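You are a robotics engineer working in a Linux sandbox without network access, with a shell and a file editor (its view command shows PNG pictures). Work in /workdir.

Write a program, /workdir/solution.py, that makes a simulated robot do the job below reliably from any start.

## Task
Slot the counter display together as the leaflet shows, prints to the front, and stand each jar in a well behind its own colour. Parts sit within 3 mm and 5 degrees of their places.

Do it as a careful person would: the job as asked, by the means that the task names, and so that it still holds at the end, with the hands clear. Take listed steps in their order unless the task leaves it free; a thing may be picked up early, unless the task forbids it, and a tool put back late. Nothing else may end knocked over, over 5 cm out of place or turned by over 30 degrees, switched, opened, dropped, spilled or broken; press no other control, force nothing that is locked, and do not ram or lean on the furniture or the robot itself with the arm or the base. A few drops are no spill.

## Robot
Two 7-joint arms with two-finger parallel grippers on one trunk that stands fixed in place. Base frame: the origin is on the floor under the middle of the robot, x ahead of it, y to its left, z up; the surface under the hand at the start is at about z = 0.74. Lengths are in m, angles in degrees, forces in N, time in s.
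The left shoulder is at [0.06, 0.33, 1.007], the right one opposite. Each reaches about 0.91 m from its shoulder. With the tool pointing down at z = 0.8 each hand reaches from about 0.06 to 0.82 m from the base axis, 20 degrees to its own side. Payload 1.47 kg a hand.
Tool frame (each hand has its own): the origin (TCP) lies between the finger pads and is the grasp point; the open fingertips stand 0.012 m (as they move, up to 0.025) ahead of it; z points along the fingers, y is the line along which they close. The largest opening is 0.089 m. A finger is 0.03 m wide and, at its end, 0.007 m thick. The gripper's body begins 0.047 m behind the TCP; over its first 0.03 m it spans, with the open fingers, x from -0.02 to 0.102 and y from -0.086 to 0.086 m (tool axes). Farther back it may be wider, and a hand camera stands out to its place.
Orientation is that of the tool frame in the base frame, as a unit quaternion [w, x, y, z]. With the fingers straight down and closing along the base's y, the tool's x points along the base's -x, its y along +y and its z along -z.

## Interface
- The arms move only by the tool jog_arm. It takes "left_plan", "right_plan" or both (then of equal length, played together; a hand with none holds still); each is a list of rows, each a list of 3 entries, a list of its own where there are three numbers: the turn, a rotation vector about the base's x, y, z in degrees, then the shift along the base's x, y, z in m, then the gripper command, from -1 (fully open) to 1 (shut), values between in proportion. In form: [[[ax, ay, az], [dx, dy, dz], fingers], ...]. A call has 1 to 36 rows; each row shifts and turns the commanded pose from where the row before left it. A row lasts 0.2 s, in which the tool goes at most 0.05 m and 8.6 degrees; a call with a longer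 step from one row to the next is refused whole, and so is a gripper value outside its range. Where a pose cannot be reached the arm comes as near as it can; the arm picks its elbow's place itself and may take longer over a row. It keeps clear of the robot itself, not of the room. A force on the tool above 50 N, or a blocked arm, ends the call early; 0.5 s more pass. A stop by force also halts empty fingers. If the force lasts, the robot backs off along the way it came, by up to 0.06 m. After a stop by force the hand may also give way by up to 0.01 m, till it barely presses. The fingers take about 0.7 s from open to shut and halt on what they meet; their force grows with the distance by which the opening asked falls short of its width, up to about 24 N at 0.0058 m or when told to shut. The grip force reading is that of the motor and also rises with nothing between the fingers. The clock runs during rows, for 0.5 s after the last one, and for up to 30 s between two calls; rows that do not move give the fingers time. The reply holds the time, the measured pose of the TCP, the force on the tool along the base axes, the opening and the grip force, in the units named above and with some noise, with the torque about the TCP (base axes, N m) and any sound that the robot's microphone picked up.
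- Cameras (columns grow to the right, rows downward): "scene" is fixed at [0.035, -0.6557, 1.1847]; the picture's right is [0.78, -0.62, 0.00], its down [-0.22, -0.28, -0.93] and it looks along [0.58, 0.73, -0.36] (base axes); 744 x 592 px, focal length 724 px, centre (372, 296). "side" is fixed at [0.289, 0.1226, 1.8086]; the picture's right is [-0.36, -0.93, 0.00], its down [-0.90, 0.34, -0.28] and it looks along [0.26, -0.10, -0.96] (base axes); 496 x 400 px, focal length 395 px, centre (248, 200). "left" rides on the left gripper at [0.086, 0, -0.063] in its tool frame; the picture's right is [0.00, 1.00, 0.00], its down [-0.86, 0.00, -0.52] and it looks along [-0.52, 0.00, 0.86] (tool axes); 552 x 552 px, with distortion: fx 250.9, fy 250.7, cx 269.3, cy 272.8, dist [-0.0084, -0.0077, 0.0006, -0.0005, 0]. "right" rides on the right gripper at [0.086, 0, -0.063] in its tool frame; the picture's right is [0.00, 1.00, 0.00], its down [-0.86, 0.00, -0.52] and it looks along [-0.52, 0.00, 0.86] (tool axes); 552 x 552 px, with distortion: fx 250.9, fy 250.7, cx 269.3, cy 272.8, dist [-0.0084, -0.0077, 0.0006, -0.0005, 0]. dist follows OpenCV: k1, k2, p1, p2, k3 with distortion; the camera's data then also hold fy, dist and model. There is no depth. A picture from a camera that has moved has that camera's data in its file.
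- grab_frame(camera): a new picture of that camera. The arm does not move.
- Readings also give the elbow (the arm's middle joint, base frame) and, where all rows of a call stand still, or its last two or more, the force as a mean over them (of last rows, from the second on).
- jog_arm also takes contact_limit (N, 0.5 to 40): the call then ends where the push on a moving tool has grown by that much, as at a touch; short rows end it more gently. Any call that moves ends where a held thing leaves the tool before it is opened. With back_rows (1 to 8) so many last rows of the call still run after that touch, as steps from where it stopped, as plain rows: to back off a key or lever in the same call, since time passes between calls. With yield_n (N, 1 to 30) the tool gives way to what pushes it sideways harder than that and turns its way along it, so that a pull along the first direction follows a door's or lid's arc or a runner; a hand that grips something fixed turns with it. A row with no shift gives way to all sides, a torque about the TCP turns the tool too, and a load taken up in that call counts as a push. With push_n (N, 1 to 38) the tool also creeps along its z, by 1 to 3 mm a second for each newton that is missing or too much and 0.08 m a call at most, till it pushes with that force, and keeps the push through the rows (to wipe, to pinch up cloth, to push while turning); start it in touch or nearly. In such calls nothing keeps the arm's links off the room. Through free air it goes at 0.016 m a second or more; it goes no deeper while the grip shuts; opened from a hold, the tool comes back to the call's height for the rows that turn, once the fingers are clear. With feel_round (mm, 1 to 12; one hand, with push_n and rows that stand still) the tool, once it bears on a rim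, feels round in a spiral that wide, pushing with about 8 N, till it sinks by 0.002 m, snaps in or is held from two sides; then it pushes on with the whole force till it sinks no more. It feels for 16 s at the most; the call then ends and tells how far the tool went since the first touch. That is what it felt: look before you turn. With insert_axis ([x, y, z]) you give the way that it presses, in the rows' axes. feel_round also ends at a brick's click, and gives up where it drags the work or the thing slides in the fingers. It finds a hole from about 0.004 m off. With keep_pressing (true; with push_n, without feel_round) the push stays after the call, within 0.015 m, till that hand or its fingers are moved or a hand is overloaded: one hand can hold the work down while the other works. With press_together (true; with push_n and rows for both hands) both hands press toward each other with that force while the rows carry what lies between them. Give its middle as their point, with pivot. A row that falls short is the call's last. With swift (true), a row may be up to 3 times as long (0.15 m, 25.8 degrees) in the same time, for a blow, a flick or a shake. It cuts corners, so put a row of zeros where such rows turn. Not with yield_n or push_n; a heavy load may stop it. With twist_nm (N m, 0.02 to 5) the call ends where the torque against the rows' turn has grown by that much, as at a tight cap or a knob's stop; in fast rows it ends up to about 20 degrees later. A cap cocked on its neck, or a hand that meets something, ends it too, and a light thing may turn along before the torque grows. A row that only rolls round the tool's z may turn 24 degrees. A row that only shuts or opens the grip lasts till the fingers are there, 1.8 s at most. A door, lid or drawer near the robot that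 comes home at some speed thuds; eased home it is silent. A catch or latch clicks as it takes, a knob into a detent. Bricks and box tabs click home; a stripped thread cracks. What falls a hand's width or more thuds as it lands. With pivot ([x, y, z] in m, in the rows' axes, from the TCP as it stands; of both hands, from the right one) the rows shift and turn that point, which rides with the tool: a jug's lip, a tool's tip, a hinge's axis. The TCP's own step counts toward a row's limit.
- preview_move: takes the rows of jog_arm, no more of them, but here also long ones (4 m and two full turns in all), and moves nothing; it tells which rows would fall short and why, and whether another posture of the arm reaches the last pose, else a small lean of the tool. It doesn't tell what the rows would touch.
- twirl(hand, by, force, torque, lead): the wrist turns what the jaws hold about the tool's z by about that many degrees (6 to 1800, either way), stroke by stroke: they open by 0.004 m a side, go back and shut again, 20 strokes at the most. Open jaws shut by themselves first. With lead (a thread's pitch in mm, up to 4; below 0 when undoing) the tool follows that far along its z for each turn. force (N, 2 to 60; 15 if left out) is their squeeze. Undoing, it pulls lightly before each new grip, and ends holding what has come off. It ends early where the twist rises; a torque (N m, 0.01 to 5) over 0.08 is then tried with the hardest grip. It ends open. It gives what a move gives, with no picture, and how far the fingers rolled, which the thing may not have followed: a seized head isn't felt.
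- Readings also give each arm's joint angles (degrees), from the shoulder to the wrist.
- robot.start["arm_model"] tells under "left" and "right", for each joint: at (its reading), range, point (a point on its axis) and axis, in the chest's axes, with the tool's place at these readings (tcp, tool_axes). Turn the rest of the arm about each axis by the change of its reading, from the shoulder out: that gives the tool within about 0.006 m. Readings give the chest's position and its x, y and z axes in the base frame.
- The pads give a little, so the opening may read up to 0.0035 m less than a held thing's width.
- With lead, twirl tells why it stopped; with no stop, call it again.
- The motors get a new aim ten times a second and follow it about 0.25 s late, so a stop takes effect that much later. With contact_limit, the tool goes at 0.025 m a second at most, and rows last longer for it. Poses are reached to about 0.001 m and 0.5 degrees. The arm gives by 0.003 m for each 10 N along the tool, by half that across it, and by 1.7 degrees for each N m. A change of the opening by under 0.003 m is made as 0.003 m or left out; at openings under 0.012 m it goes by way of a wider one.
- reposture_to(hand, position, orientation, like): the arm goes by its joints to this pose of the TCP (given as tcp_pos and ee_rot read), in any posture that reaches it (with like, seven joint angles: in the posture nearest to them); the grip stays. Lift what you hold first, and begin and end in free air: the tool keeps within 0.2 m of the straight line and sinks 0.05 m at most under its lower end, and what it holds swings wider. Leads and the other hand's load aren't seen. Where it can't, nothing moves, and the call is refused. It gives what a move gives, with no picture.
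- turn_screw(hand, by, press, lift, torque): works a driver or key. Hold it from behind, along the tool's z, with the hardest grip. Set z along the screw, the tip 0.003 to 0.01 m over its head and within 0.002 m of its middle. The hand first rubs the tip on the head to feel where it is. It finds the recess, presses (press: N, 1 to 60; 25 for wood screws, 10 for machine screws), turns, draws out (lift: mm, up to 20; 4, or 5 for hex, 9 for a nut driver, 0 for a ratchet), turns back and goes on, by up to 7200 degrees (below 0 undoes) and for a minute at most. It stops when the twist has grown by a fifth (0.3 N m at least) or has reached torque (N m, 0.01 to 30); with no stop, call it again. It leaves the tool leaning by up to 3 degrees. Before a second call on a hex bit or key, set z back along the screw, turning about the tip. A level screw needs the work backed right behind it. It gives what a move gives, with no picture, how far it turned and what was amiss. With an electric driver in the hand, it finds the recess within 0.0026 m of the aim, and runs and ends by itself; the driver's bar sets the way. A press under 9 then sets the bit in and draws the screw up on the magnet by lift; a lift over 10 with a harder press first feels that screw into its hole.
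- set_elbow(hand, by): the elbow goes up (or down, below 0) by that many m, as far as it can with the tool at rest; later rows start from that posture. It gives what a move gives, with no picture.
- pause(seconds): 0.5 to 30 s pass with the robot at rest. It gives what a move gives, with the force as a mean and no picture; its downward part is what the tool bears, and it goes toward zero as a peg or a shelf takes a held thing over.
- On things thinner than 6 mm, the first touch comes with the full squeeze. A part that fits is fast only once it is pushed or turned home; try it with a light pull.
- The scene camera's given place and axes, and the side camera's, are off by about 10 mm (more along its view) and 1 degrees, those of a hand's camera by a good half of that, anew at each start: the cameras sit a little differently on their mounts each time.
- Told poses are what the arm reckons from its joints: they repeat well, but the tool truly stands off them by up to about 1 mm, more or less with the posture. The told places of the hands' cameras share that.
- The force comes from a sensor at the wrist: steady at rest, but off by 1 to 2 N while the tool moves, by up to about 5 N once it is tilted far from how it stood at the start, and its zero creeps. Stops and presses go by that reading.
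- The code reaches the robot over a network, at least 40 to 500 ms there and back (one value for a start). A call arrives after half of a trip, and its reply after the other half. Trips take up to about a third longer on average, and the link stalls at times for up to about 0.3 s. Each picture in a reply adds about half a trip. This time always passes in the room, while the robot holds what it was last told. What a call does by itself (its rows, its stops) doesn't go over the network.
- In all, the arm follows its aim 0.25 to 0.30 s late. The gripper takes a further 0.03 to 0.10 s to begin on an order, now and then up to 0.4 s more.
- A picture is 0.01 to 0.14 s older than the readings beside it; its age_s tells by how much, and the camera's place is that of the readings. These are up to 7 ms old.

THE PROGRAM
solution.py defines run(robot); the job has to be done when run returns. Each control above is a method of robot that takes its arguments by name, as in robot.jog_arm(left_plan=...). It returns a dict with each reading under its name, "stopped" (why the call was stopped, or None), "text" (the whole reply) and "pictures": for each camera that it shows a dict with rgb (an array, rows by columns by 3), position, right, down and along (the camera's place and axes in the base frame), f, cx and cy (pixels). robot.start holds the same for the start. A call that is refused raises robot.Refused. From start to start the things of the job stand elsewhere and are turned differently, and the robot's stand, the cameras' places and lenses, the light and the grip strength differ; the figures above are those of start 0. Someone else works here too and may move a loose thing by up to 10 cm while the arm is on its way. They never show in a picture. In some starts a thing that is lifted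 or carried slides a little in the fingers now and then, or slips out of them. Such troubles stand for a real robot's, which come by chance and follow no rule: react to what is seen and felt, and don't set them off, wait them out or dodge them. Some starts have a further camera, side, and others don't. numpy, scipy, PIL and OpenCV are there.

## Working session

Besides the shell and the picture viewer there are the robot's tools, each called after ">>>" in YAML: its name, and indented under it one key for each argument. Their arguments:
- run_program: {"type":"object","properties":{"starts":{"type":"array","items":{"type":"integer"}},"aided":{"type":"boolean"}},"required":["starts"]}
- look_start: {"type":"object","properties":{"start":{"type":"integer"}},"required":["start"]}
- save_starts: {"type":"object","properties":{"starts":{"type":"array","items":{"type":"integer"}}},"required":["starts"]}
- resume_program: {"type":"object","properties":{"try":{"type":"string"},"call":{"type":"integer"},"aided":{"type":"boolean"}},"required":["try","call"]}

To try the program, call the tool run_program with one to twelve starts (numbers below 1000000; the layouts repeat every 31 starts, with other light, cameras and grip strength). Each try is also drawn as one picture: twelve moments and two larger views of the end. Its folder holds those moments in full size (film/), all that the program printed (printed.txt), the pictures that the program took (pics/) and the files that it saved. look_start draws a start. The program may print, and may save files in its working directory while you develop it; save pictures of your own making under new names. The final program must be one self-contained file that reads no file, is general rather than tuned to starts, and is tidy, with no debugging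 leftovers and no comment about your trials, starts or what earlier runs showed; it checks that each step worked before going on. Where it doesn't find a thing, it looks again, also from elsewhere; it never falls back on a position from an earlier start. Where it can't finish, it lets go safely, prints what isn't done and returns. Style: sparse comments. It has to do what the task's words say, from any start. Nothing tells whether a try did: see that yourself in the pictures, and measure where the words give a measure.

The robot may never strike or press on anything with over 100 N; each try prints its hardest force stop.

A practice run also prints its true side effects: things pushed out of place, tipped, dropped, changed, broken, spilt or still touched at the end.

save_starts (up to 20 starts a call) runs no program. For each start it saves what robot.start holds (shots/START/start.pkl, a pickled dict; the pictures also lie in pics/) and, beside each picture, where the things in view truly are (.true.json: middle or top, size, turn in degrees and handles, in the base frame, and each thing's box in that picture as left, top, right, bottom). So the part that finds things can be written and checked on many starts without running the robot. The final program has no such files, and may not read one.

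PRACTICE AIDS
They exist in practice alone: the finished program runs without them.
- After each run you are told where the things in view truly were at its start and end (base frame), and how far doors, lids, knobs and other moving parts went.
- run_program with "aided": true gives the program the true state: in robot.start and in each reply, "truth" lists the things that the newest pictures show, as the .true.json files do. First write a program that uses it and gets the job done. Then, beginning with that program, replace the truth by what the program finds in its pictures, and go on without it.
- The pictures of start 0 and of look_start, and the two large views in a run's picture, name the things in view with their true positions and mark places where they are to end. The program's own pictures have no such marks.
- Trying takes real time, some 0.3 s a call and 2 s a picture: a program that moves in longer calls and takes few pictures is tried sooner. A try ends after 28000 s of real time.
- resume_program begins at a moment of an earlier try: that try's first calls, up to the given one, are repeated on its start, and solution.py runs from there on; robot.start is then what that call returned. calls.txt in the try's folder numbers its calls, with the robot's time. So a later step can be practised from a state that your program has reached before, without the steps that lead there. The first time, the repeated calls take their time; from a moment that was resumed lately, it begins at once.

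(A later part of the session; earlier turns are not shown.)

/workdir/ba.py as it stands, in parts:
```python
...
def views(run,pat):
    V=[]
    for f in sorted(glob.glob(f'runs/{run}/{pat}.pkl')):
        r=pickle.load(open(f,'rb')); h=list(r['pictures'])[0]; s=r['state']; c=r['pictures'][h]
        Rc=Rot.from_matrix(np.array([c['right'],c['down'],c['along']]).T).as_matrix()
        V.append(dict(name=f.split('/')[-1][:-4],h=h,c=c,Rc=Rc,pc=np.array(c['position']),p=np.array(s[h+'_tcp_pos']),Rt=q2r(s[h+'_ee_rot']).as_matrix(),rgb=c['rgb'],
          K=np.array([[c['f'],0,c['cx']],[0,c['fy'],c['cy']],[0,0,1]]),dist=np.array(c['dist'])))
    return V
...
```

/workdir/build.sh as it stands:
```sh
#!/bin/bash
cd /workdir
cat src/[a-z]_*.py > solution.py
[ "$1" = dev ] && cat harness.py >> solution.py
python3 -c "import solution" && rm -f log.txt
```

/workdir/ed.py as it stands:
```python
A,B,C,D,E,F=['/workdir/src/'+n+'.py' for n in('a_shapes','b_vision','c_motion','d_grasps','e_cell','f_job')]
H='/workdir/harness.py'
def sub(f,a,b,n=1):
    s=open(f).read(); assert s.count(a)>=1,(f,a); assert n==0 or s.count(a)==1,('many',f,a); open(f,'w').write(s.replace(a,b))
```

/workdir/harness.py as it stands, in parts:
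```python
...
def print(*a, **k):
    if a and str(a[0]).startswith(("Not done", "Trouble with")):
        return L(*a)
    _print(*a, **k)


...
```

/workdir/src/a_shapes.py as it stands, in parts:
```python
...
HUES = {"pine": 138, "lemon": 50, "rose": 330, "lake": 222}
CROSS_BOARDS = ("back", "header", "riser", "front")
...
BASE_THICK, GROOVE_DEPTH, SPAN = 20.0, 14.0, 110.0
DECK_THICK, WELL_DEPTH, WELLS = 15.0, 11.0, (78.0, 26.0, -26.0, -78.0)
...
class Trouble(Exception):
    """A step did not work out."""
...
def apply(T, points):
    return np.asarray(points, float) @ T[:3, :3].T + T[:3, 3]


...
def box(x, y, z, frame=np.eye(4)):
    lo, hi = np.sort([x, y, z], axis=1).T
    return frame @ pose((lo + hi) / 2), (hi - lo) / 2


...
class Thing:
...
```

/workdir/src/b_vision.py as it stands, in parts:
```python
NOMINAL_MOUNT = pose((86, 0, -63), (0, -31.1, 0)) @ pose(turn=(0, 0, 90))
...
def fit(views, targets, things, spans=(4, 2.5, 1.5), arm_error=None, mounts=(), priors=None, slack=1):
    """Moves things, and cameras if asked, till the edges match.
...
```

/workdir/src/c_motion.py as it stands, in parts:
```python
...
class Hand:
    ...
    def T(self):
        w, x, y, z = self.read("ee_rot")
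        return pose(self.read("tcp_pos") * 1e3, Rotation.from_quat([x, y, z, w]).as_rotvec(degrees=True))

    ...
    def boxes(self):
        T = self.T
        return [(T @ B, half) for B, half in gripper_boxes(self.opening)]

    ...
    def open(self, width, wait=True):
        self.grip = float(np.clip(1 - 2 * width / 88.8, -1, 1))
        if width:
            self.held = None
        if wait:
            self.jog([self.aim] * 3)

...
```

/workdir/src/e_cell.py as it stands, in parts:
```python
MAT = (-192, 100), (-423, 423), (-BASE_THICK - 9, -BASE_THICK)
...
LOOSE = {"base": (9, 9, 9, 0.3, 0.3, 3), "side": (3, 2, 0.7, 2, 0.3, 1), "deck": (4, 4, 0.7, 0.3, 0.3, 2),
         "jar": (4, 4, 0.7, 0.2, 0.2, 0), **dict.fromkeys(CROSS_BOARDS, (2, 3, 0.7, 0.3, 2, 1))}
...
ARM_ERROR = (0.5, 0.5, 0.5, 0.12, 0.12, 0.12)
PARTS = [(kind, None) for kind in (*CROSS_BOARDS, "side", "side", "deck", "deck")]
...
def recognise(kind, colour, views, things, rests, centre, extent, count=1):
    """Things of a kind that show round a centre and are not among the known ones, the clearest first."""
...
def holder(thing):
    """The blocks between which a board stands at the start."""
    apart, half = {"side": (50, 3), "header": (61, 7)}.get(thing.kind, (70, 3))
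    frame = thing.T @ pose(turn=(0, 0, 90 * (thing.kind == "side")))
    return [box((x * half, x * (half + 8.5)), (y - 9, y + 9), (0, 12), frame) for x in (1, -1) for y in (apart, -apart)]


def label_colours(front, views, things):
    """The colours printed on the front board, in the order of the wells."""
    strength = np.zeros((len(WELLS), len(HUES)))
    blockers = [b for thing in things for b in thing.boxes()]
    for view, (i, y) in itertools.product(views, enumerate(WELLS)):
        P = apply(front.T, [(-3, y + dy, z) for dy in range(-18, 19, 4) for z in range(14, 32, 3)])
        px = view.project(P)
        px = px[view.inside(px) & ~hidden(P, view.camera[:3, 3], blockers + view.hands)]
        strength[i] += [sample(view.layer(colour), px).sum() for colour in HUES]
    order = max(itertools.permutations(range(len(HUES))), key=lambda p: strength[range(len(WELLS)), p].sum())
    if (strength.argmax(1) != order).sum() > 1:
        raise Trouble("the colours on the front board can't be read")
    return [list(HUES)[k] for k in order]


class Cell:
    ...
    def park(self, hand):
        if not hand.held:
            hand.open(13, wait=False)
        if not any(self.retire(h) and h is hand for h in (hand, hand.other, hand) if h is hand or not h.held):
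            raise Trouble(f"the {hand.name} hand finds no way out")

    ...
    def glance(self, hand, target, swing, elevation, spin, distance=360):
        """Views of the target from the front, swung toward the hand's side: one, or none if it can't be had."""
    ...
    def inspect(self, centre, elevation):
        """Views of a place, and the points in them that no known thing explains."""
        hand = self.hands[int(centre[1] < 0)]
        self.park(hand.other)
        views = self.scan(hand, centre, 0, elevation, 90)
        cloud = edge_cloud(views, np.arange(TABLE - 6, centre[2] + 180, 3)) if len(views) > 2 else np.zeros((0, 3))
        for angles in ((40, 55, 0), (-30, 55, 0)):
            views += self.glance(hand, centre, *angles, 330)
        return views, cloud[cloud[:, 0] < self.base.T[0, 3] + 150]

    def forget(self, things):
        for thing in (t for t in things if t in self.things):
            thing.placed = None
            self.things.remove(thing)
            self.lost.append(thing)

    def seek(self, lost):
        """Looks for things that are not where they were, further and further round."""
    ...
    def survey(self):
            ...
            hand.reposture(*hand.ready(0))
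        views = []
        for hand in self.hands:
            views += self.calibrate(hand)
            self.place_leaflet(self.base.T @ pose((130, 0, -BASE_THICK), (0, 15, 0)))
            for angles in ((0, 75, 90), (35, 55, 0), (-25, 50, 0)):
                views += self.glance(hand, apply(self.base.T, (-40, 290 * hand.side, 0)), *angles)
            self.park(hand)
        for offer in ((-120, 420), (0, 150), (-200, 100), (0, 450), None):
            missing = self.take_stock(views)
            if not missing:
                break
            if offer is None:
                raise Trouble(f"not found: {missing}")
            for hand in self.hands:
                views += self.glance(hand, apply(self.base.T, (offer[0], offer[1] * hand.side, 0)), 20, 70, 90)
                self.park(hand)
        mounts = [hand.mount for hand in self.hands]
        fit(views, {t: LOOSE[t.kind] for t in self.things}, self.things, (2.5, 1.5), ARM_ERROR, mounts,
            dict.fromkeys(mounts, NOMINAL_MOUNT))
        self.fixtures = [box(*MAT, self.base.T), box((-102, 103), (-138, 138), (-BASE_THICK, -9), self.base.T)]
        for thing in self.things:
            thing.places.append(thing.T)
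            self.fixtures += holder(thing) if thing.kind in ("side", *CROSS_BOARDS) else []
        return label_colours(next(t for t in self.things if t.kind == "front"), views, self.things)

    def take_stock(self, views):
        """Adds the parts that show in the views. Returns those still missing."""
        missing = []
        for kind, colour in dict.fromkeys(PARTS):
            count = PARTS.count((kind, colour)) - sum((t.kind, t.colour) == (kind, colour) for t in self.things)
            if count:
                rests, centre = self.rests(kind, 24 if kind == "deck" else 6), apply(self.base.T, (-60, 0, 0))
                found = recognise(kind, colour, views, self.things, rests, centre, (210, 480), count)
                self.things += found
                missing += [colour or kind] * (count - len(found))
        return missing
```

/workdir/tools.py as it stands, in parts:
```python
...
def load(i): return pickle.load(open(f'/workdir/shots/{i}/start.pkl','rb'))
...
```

```bash
cd /workdir; cat harness.py; cat ev.sh lr.sh lg.sh; cat t23.py; cat fv.py
```

```text
# ---- dev harness (not part of the final program) ----
import pickle as _pickle, time as _time, os as _os, traceback as _tb, json as _json
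np.set_printoptions(precision=1, suppress=True, linewidth=200)
_CFG = _json.load(open("/workdir/cfg.json")) if _os.path.exists("/workdir/cfg.json") else {}
_S = dict(calls=0, t0=_time.time(), pics=0, job=None, rt=0)
_START = (_os.getcwd().rsplit("start", 1) + [""])[1]
_log = open("log.txt", "w", buffering=1)


_rec = open("rec.pkl", "wb")


def _swivel(r, h):
    hand = _S["job"].hands[h == "right"]
    P = hand.arm.frames(np.radians(r[h + "_joint angles"]))[1]
    u = unit(P[5] - P[1])
    side = unit(np.cross(Z, u))
    return hand.side * np.degrees(np.arctan2((P[3] - P[1]) @ side, (P[3] - P[1]) @ np.cross(u, side)))


def L(*a):
    print("[%d %.0fs]" % (_S["calls"], _S["rt"]), *a, file=_log)


def _inject(f, k):
    job, key = _S["job"], "left_plan" if "left_plan" in k else "right_plan"
    rows, hand = k[key], _S["job"].hands[key == "right_plan"] if _S["job"] else None
    if not (_S.get("drop") and hand.held and "contact_limit" not in k and sum(np.linalg.norm(r[1]) for r in rows) > 0.09):
        return f(**k)
    _S["drop"] = False
    r = int(_S["rng"].integers(1, max(2, int(len(rows) * 0.75))))
    wide = float(np.clip(1 - 2 * (hand.opening + 12) / 88.8, -1, 1))
    f(**{key: rows[:r] + [[a, b, wide] for a, b, _ in rows[r:r + 3]] + [[[0, 0, 0], [0, 0, 0], wide]] * 3})
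    _S["calls"] += 1
    reply = dict(f(**{key: [[[0, 0, 0], [0, 0, 0], 1.0]] * 3}))
    reply["stopped"] = "INJECTED: the held thing left the tool"
    return reply


class _Spy:
    def __init__(self, robot):
        self._r = robot

    def __getattr__(self, name):
        f = getattr(self._r, name)
        if name in ("start", "Refused"):
            return f

        def call(**k):
            _S["calls"] += 1
            try:
                r = _inject(f, k) if name == "jog_arm" else f(**k)
            except Exception as e:
                L("  REFUSED", name, str(e)[:200])
                raise
            _S["rt"] = r.get("time_s", _S["rt"])
            _S["last"] = r
            _pickle.dump((name, k, {a: b for a, b in r.items() if a != "pictures"}), _rec)
            _rec.flush()
            if name == "preview_move":
                if "fall short" in r["text"]:
                    L("  preview:", r["text"][:300].replace("\n", " "))
            elif name != "grab_frame":
                h = k.get("hand") or ("left" if "left_plan" in k else "right")
                sound = [l for l in r["text"].split("\n") if "sound" in l.lower() or "heard" in l.lower()]
                L("  %s %s n%d%s" % (name[:3], h[0], len(k.get(h + "_plan", [])), " c%g" % k["contact_limit"] if "contact_limit" in k else ""),
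                  np.array(r[h + "_tcp_pos"]) * 1e3, "F", np.array(r[h + "_wrist_force"]), "w%.1f" % (r[h + "_opening"] * 1e3),
                  "sw %d J7 %d" % (_swivel(r, h), r[h + "_joint angles"][6]), r["stopped"] or "", *sound)
            return r
        return call


def _wrap(cls, name, show=lambda a, r: ""):
    f = getattr(cls, name)

    def g(*a, **k):
        t = _time.process_time()
        r = f(*a, **k)
        L(name, show(a, r), "cpu %.1f" % (_time.process_time() - t))
        return r
    setattr(cls, name, g)


def _p(T):
    return np.r_[T[:3, 3], turn_of(T)]


_look = Hand.look


def _look2(self):
    v = _look(self)
    _S["pics"] += 1
    v.id = _S["calls"]
    cv2.imwrite("v%d.png" % v.id, np.clip(v.rgb, 0, 255).astype(np.uint8)[..., ::-1])
    v.truth = _S["last"].get("truth")
    return v


Hand.look = _look2
_fit = fit


def fit(views, targets, things, *a, **k):
    before = {t: t.T for t in targets}
    r = _fit(views, targets, things, *a, **k)
    if len(views) <= 2 and _S.get("surveyed") and targets or len(targets) > 10 and not _S.get("surveyed"):
        L("   fit", [v.id for v in views], "; ".join("%s %.2f/%d %s" % (t.colour or t.kind, *r[t], offset(before[t], t.T) if targets[t] is not None and (not t.placed or np.abs(offset(before[t], t.T)).max() > 0.45) else "") for t in targets),
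          "err", *[_p(v.error) for v in views[:2] if np.abs(_p(v.error)).max() > 0])
    if len(views) <= 2 and _S.get("surveyed") or len(targets) > 10:
        _pickle.dump(dict(views=[dict(id=v.id, tool=v.tool, mount=v.mount.T, error=v.error, hands=v.hands, f=v.f, centre=v.centre, dist=v.dist, truth=v.truth) for v in views],
                          things=[(t.kind, t.colour, t.T, t.placed, t in targets) for t in {*things, *targets}]), open("fit%d.pkl" % _S["calls"], "wb"))
    return r


_misfit = misfit


def misfit(thing, seat):
    r = _misfit(thing, seat)
    L("   misfit %.1f %.1f %.1f" % r, offset(seat, thing.T), "at", _p(thing.T))
    return r


def _legs(a, legs):
    out = ["thing %s" % _p(legs[0].thing.T)]
    for p in legs:
        out.append("%s c%.1f w%d tip %s z %s y %s take w%d %s" % (p.hand.name, p.cost, p.grip.width, apply(p.grip.tool, (0, 0, 24.7)), p.grip.tool[:3, 2], p.grip.tool[:3, 1], p.take.opening, turn_of(p.take.stance))
                   + (" put h%.1f %s" % (p.put.rise, turn_of(p.put.stance)) if p is legs[-1] else " meet %s" % _p(p.put)))
    if len(legs) > 1:
        _print("relay%d" % len(legs), end="; ")
    return "\n      ".join(out)


_wrap(Job, "plan", lambda a, r: _legs(a, r) if r else "NONE")
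_fallen = fallen


def fallen(kind, colour, views, things, cloud, guesses):
    t = _time.process_time()
    T = _fallen(kind, colour, views, things, cloud, guesses)
    thing = Thing(kind, np.eye(4) if T is None else T, colour)
    names = {'side': 'side board', 'deck': 'deck', 'front': 'front board', 'riser': 'riser', 'back': 'back board', 'header': 'header'}
    true = {tuple(x["centre"]): x for v in views for x in v.truth or [] if (colour or names[kind]) in x["name"]}
    c = apply(thing.T, (thing.shape.points.min(0) + thing.shape.points.max(0)) / 2)
    L("FALLEN", colour or kind, "NONE" if T is None else "%s tilt %d" % (c, np.degrees(np.arccos(T[2, 2]))), "true", [(np.round(np.array(k) * 1e3).tolist(), x.get("tilt")) for k, x in true.items()],
      [v.id for v in views], "cpu %.1f" % (_time.process_time() - t))
    _pickle.dump(dict(views=[_view(v) for v in views], things=[(t.kind, t.colour, t.T, t.placed, t is thing) for t in (*things, thing)], fixtures=_S["job"].fixtures, cloud=cloud, guesses=guesses),
                 open("fit%d.pkl" % _S["calls"], "wb"))
    return T


def _view(v):
    return dict(id=v.id, tool=v.tool, mount=v.mount.T, error=v.error, hands=v.hands, f=v.f, centre=v.centre, dist=v.dist, truth=v.truth)


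_wrap(Cell, "calibrate", lambda a, r: "%s n%d mount %s base %s" % (a[1].name, len(r), offset(NOMINAL_MOUNT, a[1].mount.T), _p(a[0].base.T)))
_wrap(Cell, "take_stock", lambda a, r: str(r))
_wrap(Cell, "travel", lambda a, r: "%s %s" % (a[1].name, r))
_wrap(Job, "post", lambda a, r: "eye %s" % (apply(a[1].T, NOMINAL_MOUNT[:3, 3]) - a[3][:3, 3]))
_wrap(Job, "seek", lambda a, r: "%s" % [t.colour or t.kind for t in a[1]])
_wrap(Job, "hand_over")
_wrap(Job, "review")
_missing = Cell.missing


def _missing2(self, views, things):
    r = _missing(self, views, things)
    if r:
        L("MISSING", [(t.colour or t.kind, t.placed) for t in r])
    return r


Cell.missing = _missing2
_wrap(Job, "put_back")
_wrap(Job, "gauge", lambda a, r: "grasp %s" % _p(inv(a[1].grasp)))
_recover = Job.recover


def _recover2(self):
    import sys
    L("RECOVER", repr(sys.exc_info()[1]))
    print("R%d:%s" % (_S["calls"], "".join(w[0] for w in str(sys.exc_info()[1]).split())), end="; ")
    return _recover(self)


Job.recover = _recover2
_do, _survey, _run = Job.attempt, Job.survey, run


def _dump(job):
    _pickle.dump(dict(things=[(t.kind, t.colour, t.T, t.placed) for t in job.things], places=[t.places for t in job.things], done={k: job.things.index(t) for k, t in job.done.items()},
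                      fixtures=job.fixtures, leaflet=job.leaflet, colours=_S["colours"], calls=_S["calls"],
                      hands=[(h.mount.T, h.aim, h.grip) for h in job.hands]), open("state%d.pkl" % _S["calls"], "wb"))


def _survey2(self):
    _S["job"] = self
    if _CFG.get("resume"):
        s = _pickle.load(open(_CFG["resume"], "rb"))
        for (kind, colour, T, placed), places in zip(s["things"], s["places"]):
            self.things.append(Thing(kind, T, colour))
            self.things[-1].placed, self.things[-1].places = placed, places
        self.base, self.fixtures, self.leaflet = self.things[0], s["fixtures"], s["leaflet"]
        for k, i in s["done"].items():
            self.things[i].placed = k
        for h, (m, aim, grip) in zip(self.hands, s["hands"]):
            h.mount.T, h.aim, h.grip = m, aim, grip
        _S["calls"], _S["colours"] = s["calls"], s["colours"]
    else:
        _S["colours"] = _survey(self)
        L("survey", _S["colours"], *[offset(NOMINAL_MOUNT, h.mount.T) for h in self.hands])
        for t in self.things:
            L("  ", t.kind, t.colour or "", _p(t.T))
    _S["surveyed"] = True
    return _S["colours"]


def _do2(self, step):
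    _dump(self)
    if len(self.done) >= _CFG.get("stop", 99):
        raise SystemExit
    fresh = step.name not in _S.setdefault("seen", set())
    _S["seen"].add(step.name)
    _S["step"] = _S.get("step", len(self.done) - 1) + fresh
    if "rng" not in _S:
        seed = int(abs(self.hands[0].robot.start["left_tcp_pos"][0] * 1e4 + self.hands[0].robot.start["right_tcp_pos"][1] * 1e7))
        _S["rng"] = np.random.default_rng(seed + _CFG.get("seed", 0))
    _S["drop"] = fresh and _S["step"] in _CFG.get("drop", {}).get(_START, _CFG.get("drop", {}).get("all", []))
    if _S["step"] >= _CFG.get("until", {}).get(_START, 99):
        raise SystemExit
    L("STEP", len(self.done), step.name, "real %.0f" % (_time.time() - _S["t0"]))
    return _do(self, step)


Job.survey, Job.attempt = _survey2, _do2


_print = print


def print(*a, **k):
    if a and str(a[0]).startswith(("Not done", "Trouble with")):
        return L(*a)
    _print(*a, **k)


class _Skip(Exception):
    pass


def run(robot):
    try:
        _run(_Spy(robot))
    except SystemExit:
        pass
    except Exception:
        L(_tb.format_exc())
        print(_tb.format_exc()[-200:])
    print("done", len(_S["job"].done), "real %.0f" % (_time.time() - _S["t0"]))
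    L("cwd", _os.getcwd())
    L("END real %.0f cpu %.0f pics %d" % (_time.time() - _S["t0"], _time.process_time(), _S["pics"]))
    if _S["job"] and _S["job"].things:
        _pickle.dump([(t.kind, t.colour, t.T, t.placed) for t in _S["job"].things], open("end.pkl", "wb"))
#!/bin/bash
# ev.sh run [from-call] [to-call] [width] : key events
f=$(ls -d /workdir/runs/$1/ 2>/dev/null | head -1)log.txt
awk -v a=${2:-0} -v b=${3:-99999} '/^\[/{n=substr($1,2)+0} n>=a && n<=b' $f | grep -E "STEP|\] plan|^      |RECOVER|MISSING|Trouble with|FALLEN|left the tool|REFUSED|preview:|travel .* False|Error" | sed 's/  */ /g; s/\[ /[/g; s/ \]/]/g; s/-0\. /0 /g; s/0\. /0 /g; s/ cpu [0-9.]*$//; s/ [0-9]*s\]/]/; s/ sw [-0-9]* / /; s/\.0,/,/g; s/\.0\]/]/g; s/ \[[0-9, ]*\]$//; s/ real [0-9]*//' | uniq | cut -c1-${4:-170}
#!/bin/bash
# lr.sh run from-call to-call [width]
f=$(ls -d /workdir/runs/$1/ | head -1)log.txt
awk -v a=$2 -v b=$3 '/^\[/{n=substr($1,2)+0} n>=a && n<=b' $f | grep -v "travel .* True" | grep -v "gauge grasp" | sed 's/  */ /g; s/\[ /[/g; s/ \]/]/g; s/-0\. /0 /g; s/0\. /0 /g; s/ cpu 0\.[0-9]$//; s/ [0-9]*s\]/]/; s/ sw [-0-9]* / /; s/ err .*//; s/ err$//; s/ at \[.*//' | sed -E ':a; s/(\] |; )[a-z]+ [0-9.]+\/[0-9]+ ; /\1/; ta' | cut -c1-${4:-200}
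#!/bin/bash
# lg.sh run [from-regex] [n] [width]
f=$(ls -d /workdir/runs/$1/ 2>/dev/null | head -1)log.txt
awk -v pat="${2:-.}" '$0 ~ pat {p=1} p' $f | grep -v "travel .* True" | grep -v "gauge grasp" | sed 's/  */ /g; s/\[ /[/g; s/ \]/]/g; s/-0\. /0 /g; s/0\. /0 /g; s/ cpu 0\.[0-9]$//; s/ [0-9]*s\]/]/; s/ sw [-0-9]* / /; s/ err .*//; s/ err$//' | sed -E ':a; s/(\] |; )[a-z]+ [0-9.]+\/[0-9]+ ; /\1/; ta' | cut -c1-${4:-220} | head -${3:-80}
"""bench: fallen() on all board records"""
from t22 import *
import re,ast,time
cases=[]
for f in sorted(glob.glob('runs/019*/log.txt')+glob.glob('runs/02*/log.txt')):
    last=None
    for l in open(f):
        m=re.match(r'\[(\d+) \d+s\] FALLEN (side|deck|back|riser|front|header) (.*?) true (\[.*\)\]) \[',l)
        if m:
            key=(m[2],m[4],m[3]=='NONE')
            if key!=last: cases.append((f.split('/')[1],int(m[1]),m[2],ast.literal_eval(m[4])))
            last=key
for run,n,k,true in cases:
    if len(sys.argv)>1 and not any(a in run for a in sys.argv[1:]): continue
    views,things,t,cloud,guesses=rec(run,n); t0=time.time()
    T=fallen(k,None,views,things,cloud,guesses if "020" in run else guesses+[pose()])
    if T is None: print(run,n,k,'NONE',true); continue
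    t.T=T; tc,tt=min(true,key=lambda x:np.linalg.norm(np.array(x[0])-cen(t)))
    print(run,n,k,(cen(t)-tc).round(),'tilt %d/%d'%(np.degrees(np.arccos(T[2,2])),tt),'%.2f/%d'%fit(views,{t:None},things,(1.5,))[t],'%.0fs'%(time.time()-t0))
from dev import *
import sys,os
def loadfit(run,n):
    d='/workdir/runs/'+run if os.path.isdir('/workdir/runs/'+run) else glob.glob('/workdir/runs/%s*'%run)[0]; r=pickle.load(open(f'{d}/fit{n}.pkl','rb')); views=[]
    for w in r['views']:
        m=Mount(); m.T=w['mount']
        pic=dict(rgb=np.zeros((552,552,3),np.uint8),f=w['f'][0],fy=w['f'][1],cx=w['centre'][0]+.5,cy=w['centre'][1]+.5,dist=w['dist'])
        v=View(pic,w['tool'],m,w['hands']); v.error=w['error']; v.id=w['id']; v.truth=w['truth']
        v.rgb=cv2.imread(f"{d}/v{w['id']}.png")[...,::-1].astype(np.float32); views.append(v)
    things=[];targets=[]
    for k,c,T,p,tg in r['things']:
        t=Thing(k,T,c); t.placed=p; things.append(t)
        if tg: targets.append(t)
    return views,things,targets
def around(v,ts,half):
    px=np.vstack([v.project(apply(t.T,t.shape.points)) for t in ts]); px=px[v.inside(px)]
    c=552-(px.min(0)+px.max(0))/2 if len(px) else np.array([276,276]); c=np.clip(c,half,552-half).astype(int)
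    return (c[0]-half,c[1]-half,c[0]+half,c[1]+half)
if __name__=='__main__':
    run=sys.argv[1]; half=int(sys.argv[2]); ims=[]
    for n in sys.argv[3:]:
        views,things,targets=loadfit(run,n)
        focus=[t for t in targets if not t.placed and t.kind!='base'] or targets
        s=max(1,round(260/half))
        ims+=[draw(v,targets,things,s,around(v,focus,half)) for v in views[:4]]
    save('f',grid(ims,2))
```

```bash
cd /workdir; ./ev.sh 020_start12 250 1100 150 | grep FALLEN | head -30; cat t22.py | head -30
```

```text
[293] FALLEN riser NONE true [([606, 300, 791], 21)]
[317] FALLEN riser NONE true [([606, 300, 791], 21)]
[341] FALLEN riser NONE true [([606, 300, 791], 21)]
[365] FALLEN riser NONE true [([606, 300, 791], 21)]
[390] FALLEN riser NONE true [([606, 300, 791], 21)]
[414] FALLEN riser NONE true [([606, 300, 791], 21)]
[438] FALLEN riser NONE true [([606, 300, 791], 21)]
[461] FALLEN riser NONE true [([606, 300, 791], 21)]
[485] FALLEN riser NONE true [([606, 300, 791], 21)]
[509] FALLEN riser NONE true [([606, 300, 791], 21)]
[533] FALLEN riser NONE true [([606, 300, 791], 21)]
[556] FALLEN riser NONE true [([606, 300, 791], 21)]
[580] FALLEN riser NONE true [([606, 300, 791], 21)]
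[604] FALLEN riser NONE true [([606, 300, 791], 21)]
[628] FALLEN riser NONE true [([606, 300, 791], 21)]
[652] FALLEN riser NONE true [([606, 300, 791], 21)]
[676] FALLEN riser NONE true [([606, 300, 791], 21)]
[700] FALLEN riser NONE true [([606, 300, 791], 21)]
[724] FALLEN riser NONE true [([606, 300, 791], 21)]
[748] FALLEN riser NONE true [([606, 300, 791], 21)]
[772] FALLEN riser NONE true [([606, 300, 791], 21)]
[796] FALLEN riser [128. -70.1 768.7] tilt 126 true [([606, 300, 791], 21)]
[826] FALLEN riser NONE true [([606, 300, 791], 21)]
[850] FALLEN riser NONE true [([606, 300, 791], 21)]
[873] FALLEN riser NONE true [([606, 300, 791], 21)]
[897] FALLEN riser [123.3 -70.4 761.6] tilt 129 true [([606, 300, 791], 21)]
[918] FALLEN riser NONE true [([606, 300, 791], 21)]
[942] FALLEN riser NONE true [([606, 300, 791], 21)]
[965] FALLEN riser NONE true [([606, 300, 791], 21)]
[988] FALLEN riser [123.6 -69.1 762.2] tilt 129 true [([606, 300, 791], 21)]
from fv import *
import dev
def rec(run,n):
    views,things,(t,)=loadfit(run,n); things.remove(t); r=pickle.load(open(f'runs/{run}/fit{n}.pkl','rb'))
    return views,things,t,r['cloud'],r['guesses']
def cen(t): return apply(t.T,(t.shape.points.min(0)+t.shape.points.max(0))/2)
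if __name__=='__main__':
  for run,n,c,lean in (('020_start12',293,(606,300,791),-21),('020_start12',317,(606,300,791),-21),('020_start8',280,(699,350,794),5),('020_start10',229,(643,250,794),-5)):
    views,things,t,cloud,guesses=rec(run,n)
    if run=='020_start10': print('false',fit(views,{t:None},things,(1.5,))[t])
    t.T=pose(c,(0,lean,0))@pose((0,0,-44.5)); T0=t.T
    print(run,n,'true fit',fit(views,{t:(5,)*6},things,(4,3,2,1.5))[t],offset(T0,t.T),overlaps(t,things,3),[len(Edges(v,t,things).P) for v in views],'cloud',len(cloud),(Room([t]).depths(cloud)<3).sum())
    print([np.round(gap(T0,T)) for T in outline_poses(t.shape,cloud,8)+guesses])
```

```bash
cd /workdir; for f in runs/0{19,20}*/log.txt; do echo -n "$(echo $f | cut -d/ -f2) "; grep -m1 -E "fit \[[0-9, ]{40,}\]" $f | grep -oE "[a-z]+ [01]\.[0-9]+/[0-9]+" | sort -k2 | head -3 | tr '\n' ';'; echo; done; ./lg.sh 020_start8 "survey" 22 120 | grep -E "deck|survey"; python3 - <<'E'
import json,glob
for s in range(31):
    f=glob.glob(f'/workdir/shots/{s}/pics/*.true.json')
    seen={}
    for g in f:
        for x in json.load(open(g)):
            if x.get('tilt',0)>6: seen[x['name']]=(x['tilt'],x['centre'])
    if seen: print(s,seen)
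E
```

```text
019_start0 rose 0.69/1246;back 0.71/1930;lemon 0.72/734;
019_start1 lemon 0.71/699;back 0.72/1857;rose 0.72/991;
019_start15 pine 0.62/905;lemon 0.69/610;rose 0.72/1168;
019_start17 pine 0.61/786;pine 0.62/525;lake 0.66/818;
019_start4 rose 0.70/1169;lemon 0.70/645;pine 0.73/804;
019_start5 back 0.69/1897;pine 0.71/1070;lemon 0.72/744;
019_start6 lemon 0.73/671;rose 0.74/1211;side 0.77/2643;
019_start9 pine 0.62/555;lemon 0.70/607;pine 0.70/858;
020_start10 lemon 0.68/681;rose 0.74/1119;pine 0.75/587;
020_start11 lemon 0.70/672;rose 0.71/1207;back 0.72/1906;
020_start12 lemon 0.69/642;rose 0.70/1197;pine 0.72/743;
020_start13 
020_start14 lemon 0.72/646;rose 0.75/1055;pine 0.76/953;
020_start16 rose 0.65/1134;pine 0.67/654;pine 0.68/958;
020_start2 
020_start3 lemon 0.71/675;rose 0.72/1193;back 0.74/2023;
020_start5 back 0.69/1900;pine 0.70/1071;rose 0.71/1259;
020_start7 rose 0.71/1241;lemon 0.72/720;side 0.74/2775;
020_start8 deck 0.48/2748;rose 0.66/1224;pine 0.70/615;
[89] survey ['pine', 'lemon', 'rose', 'lake'] [-4.4 -4.5 1.1 0.2 0.4 0.2] [-4.5 -4.4 5.5 0.4 0.1 0.2]
[89] deck [516.8 64.8 750.1 0 0.1 0.]
[89] deck [477.3 327.7 748.5 -0.3 -2.6 2.]Traceback (most recent call last):
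  File "<stdin>", line 7, in <module>
AttributeError: 'str' object has no attribute 'get'
```

```bash
cd /workdir; python3 - <<'E'
import json,glob
g=glob.glob('/workdir/shots/8/pics/*side.true.json')+glob.glob('/workdir/shots/8/pics/*scene.true.json')
d=json.load(open(g[0])); print(d.keys() if isinstance(d,dict) else type(d))
for s in range(31):
    f=glob.glob(f'/workdir/shots/{s}/pics/*.true.json')
    seen={}
    for g in f:
        d=json.load(open(g)); L=[v for v in d.values() if isinstance(v,list)][0]
        for x in L:
            if isinstance(x,dict) and x.get('tilt',0)>6 and 'leaf' not in x['name']: seen[x['name']]=(x['tilt'],x['centre'])
    if seen: print(s,seen)
E
```

```text
dict_keys(['time_s', 'things'])
8 {'jar deck': (17, [0.478, 0.328, 0.756])}
```

```bash
cd /workdir; cp -r src old/src_v3; cat > e8.py <<'E'
from ed import *
sub(E,'''        return views, cloud[cloud[:, 0] < self.base.T[0, 3] + 150]''','''        return views, cloud[np.abs(cloud[:, 0] - self.base.T[0, 3] + 60) < 210]''')
sub(E,'''        for offer in ((-120, 420), (0, 150), (-200, 100), (0, 450), None):
            missing = self.take_stock(views)
            if not missing:
                break
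            if offer is None:
                raise Trouble(f"not found: {missing}")
            for hand in self.hands:
                views += self.glance(hand, apply(self.base.T, (offer[0], offer[1] * hand.side, 0)), 20, 70, 90)
                self.park(hand)
        mounts = [hand.mount for hand in self.hands]
        fit(views, {t: LOOSE[t.kind] for t in self.things}, self.things, (2.5, 1.5), ARM_ERROR, mounts,
            dict.fromkeys(mounts, NOMINAL_MOUNT))
        self.fixtures = [box(*MAT, self.base.T), box((-102, 103), (-138, 138), (-BASE_THICK, -9), self.base.T)]
        for thing in self.things:
            thing.places.append(thing.T)
            self.fixtures += holder(thing) if thing.kind in ("side", *CROSS_BOARDS) else []
        return label_colours(next(t for t in self.things if t.kind == "front"), views, self.things)

    def take_stock(self, views):
        """Adds the parts that show in the views. Returns those still missing."""
        missing = []
        for kind, colour in dict.fromkeys(PARTS):
            count = PARTS.count((kind, colour)) - sum((t.kind, t.colour) == (kind, colour) for t in self.things)
            if count:
                rests, centre = self.rests(kind, 24 if kind == "deck" else 6), apply(self.base.T, (-60, 0, 0))
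                found = recognise(kind, colour, views, self.things, rests, centre, (210, 480), count)
                self.things += found
                missing += [colour or kind] * (count - len(found))
        return missing
''','''        self.take_stock(views)
        for x, y in ((-120, 420), (0, 150)):
            for hand in self.hands if self.lost else ():
                views += self.glance(hand, apply(self.base.T, (x, y * hand.side, 0)), 20, 70, 90)
                self.park(hand)
            self.take_stock(views)
        mounts = [hand.mount for hand in self.hands]
        found = fit(views, {t: LOOSE[t.kind] for t in self.things}, self.things, (2.5, 1.5), ARM_ERROR, mounts,
                    dict.fromkeys(mounts, NOMINAL_MOUNT))
        self.fixtures = [box(*MAT, self.base.T), box((-102, 103), (-138, 138), (-BASE_THICK, -9), self.base.T)]
        self.fixtures += [b for t in self.things if t.kind in ("side", *CROSS_BOARDS) for b in holder(t)]
        self.forget([t for t in self.things[1:] if found[t][0] < (0.45 if t.colour else 0.58)])
        if self.lost:
            self.seek(list(self.lost))
        for thing in self.things:
            thing.places.append(thing.T)
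        return label_colours(views, self.things)

    def take_stock(self, views):
        """Adds the parts that stand on the mat in the views."""
        self.lost = []
        for kind, colour in dict.fromkeys(PARTS):
            count = PARTS.count((kind, colour)) - sum((t.kind, t.colour) == (kind, colour) for t in self.things)
            if count:
                rests, centre = self.rests(kind, 24 if kind == "deck" else 6), apply(self.base.T, (-60, 0, 0))
                found = recognise(kind, colour, views, self.things, rests, centre, (210, 480), count)
                self.things += found
                self.lost += [Thing(kind, self.base.T, colour) for _ in range(count - len(found))]
''')
sub(E,'''def label_colours(front, views, things):
    """The colours printed on the front board, in the order of the wells."""
    strength = np.zeros((len(WELLS), len(HUES)))
    blockers = [b for thing in things for b in thing.boxes()]
    for view, (i, y) in itertools.product(views, enumerate(WELLS)):
''','''def label_colours(views, things):
    """The colours printed on the front board, in the order of the wells."""
    strength = np.zeros((len(WELLS), len(HUES)))
    blockers = [b for thing in things for b in thing.boxes()]
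    for front, view, (i, y) in itertools.product((t for t in things if t.kind == "front"), views, enumerate(WELLS)):
''')
sub(E,'''        for thing in (t for t in things if t in self.things):
            thing.placed = None''','''        for thing in [t for t in things if t in self.things]:
            thing.placed = None''')
E
python3 e8.py; echo '{}' > cfg.json; ./build.sh dev
```

```text
(no output)
```

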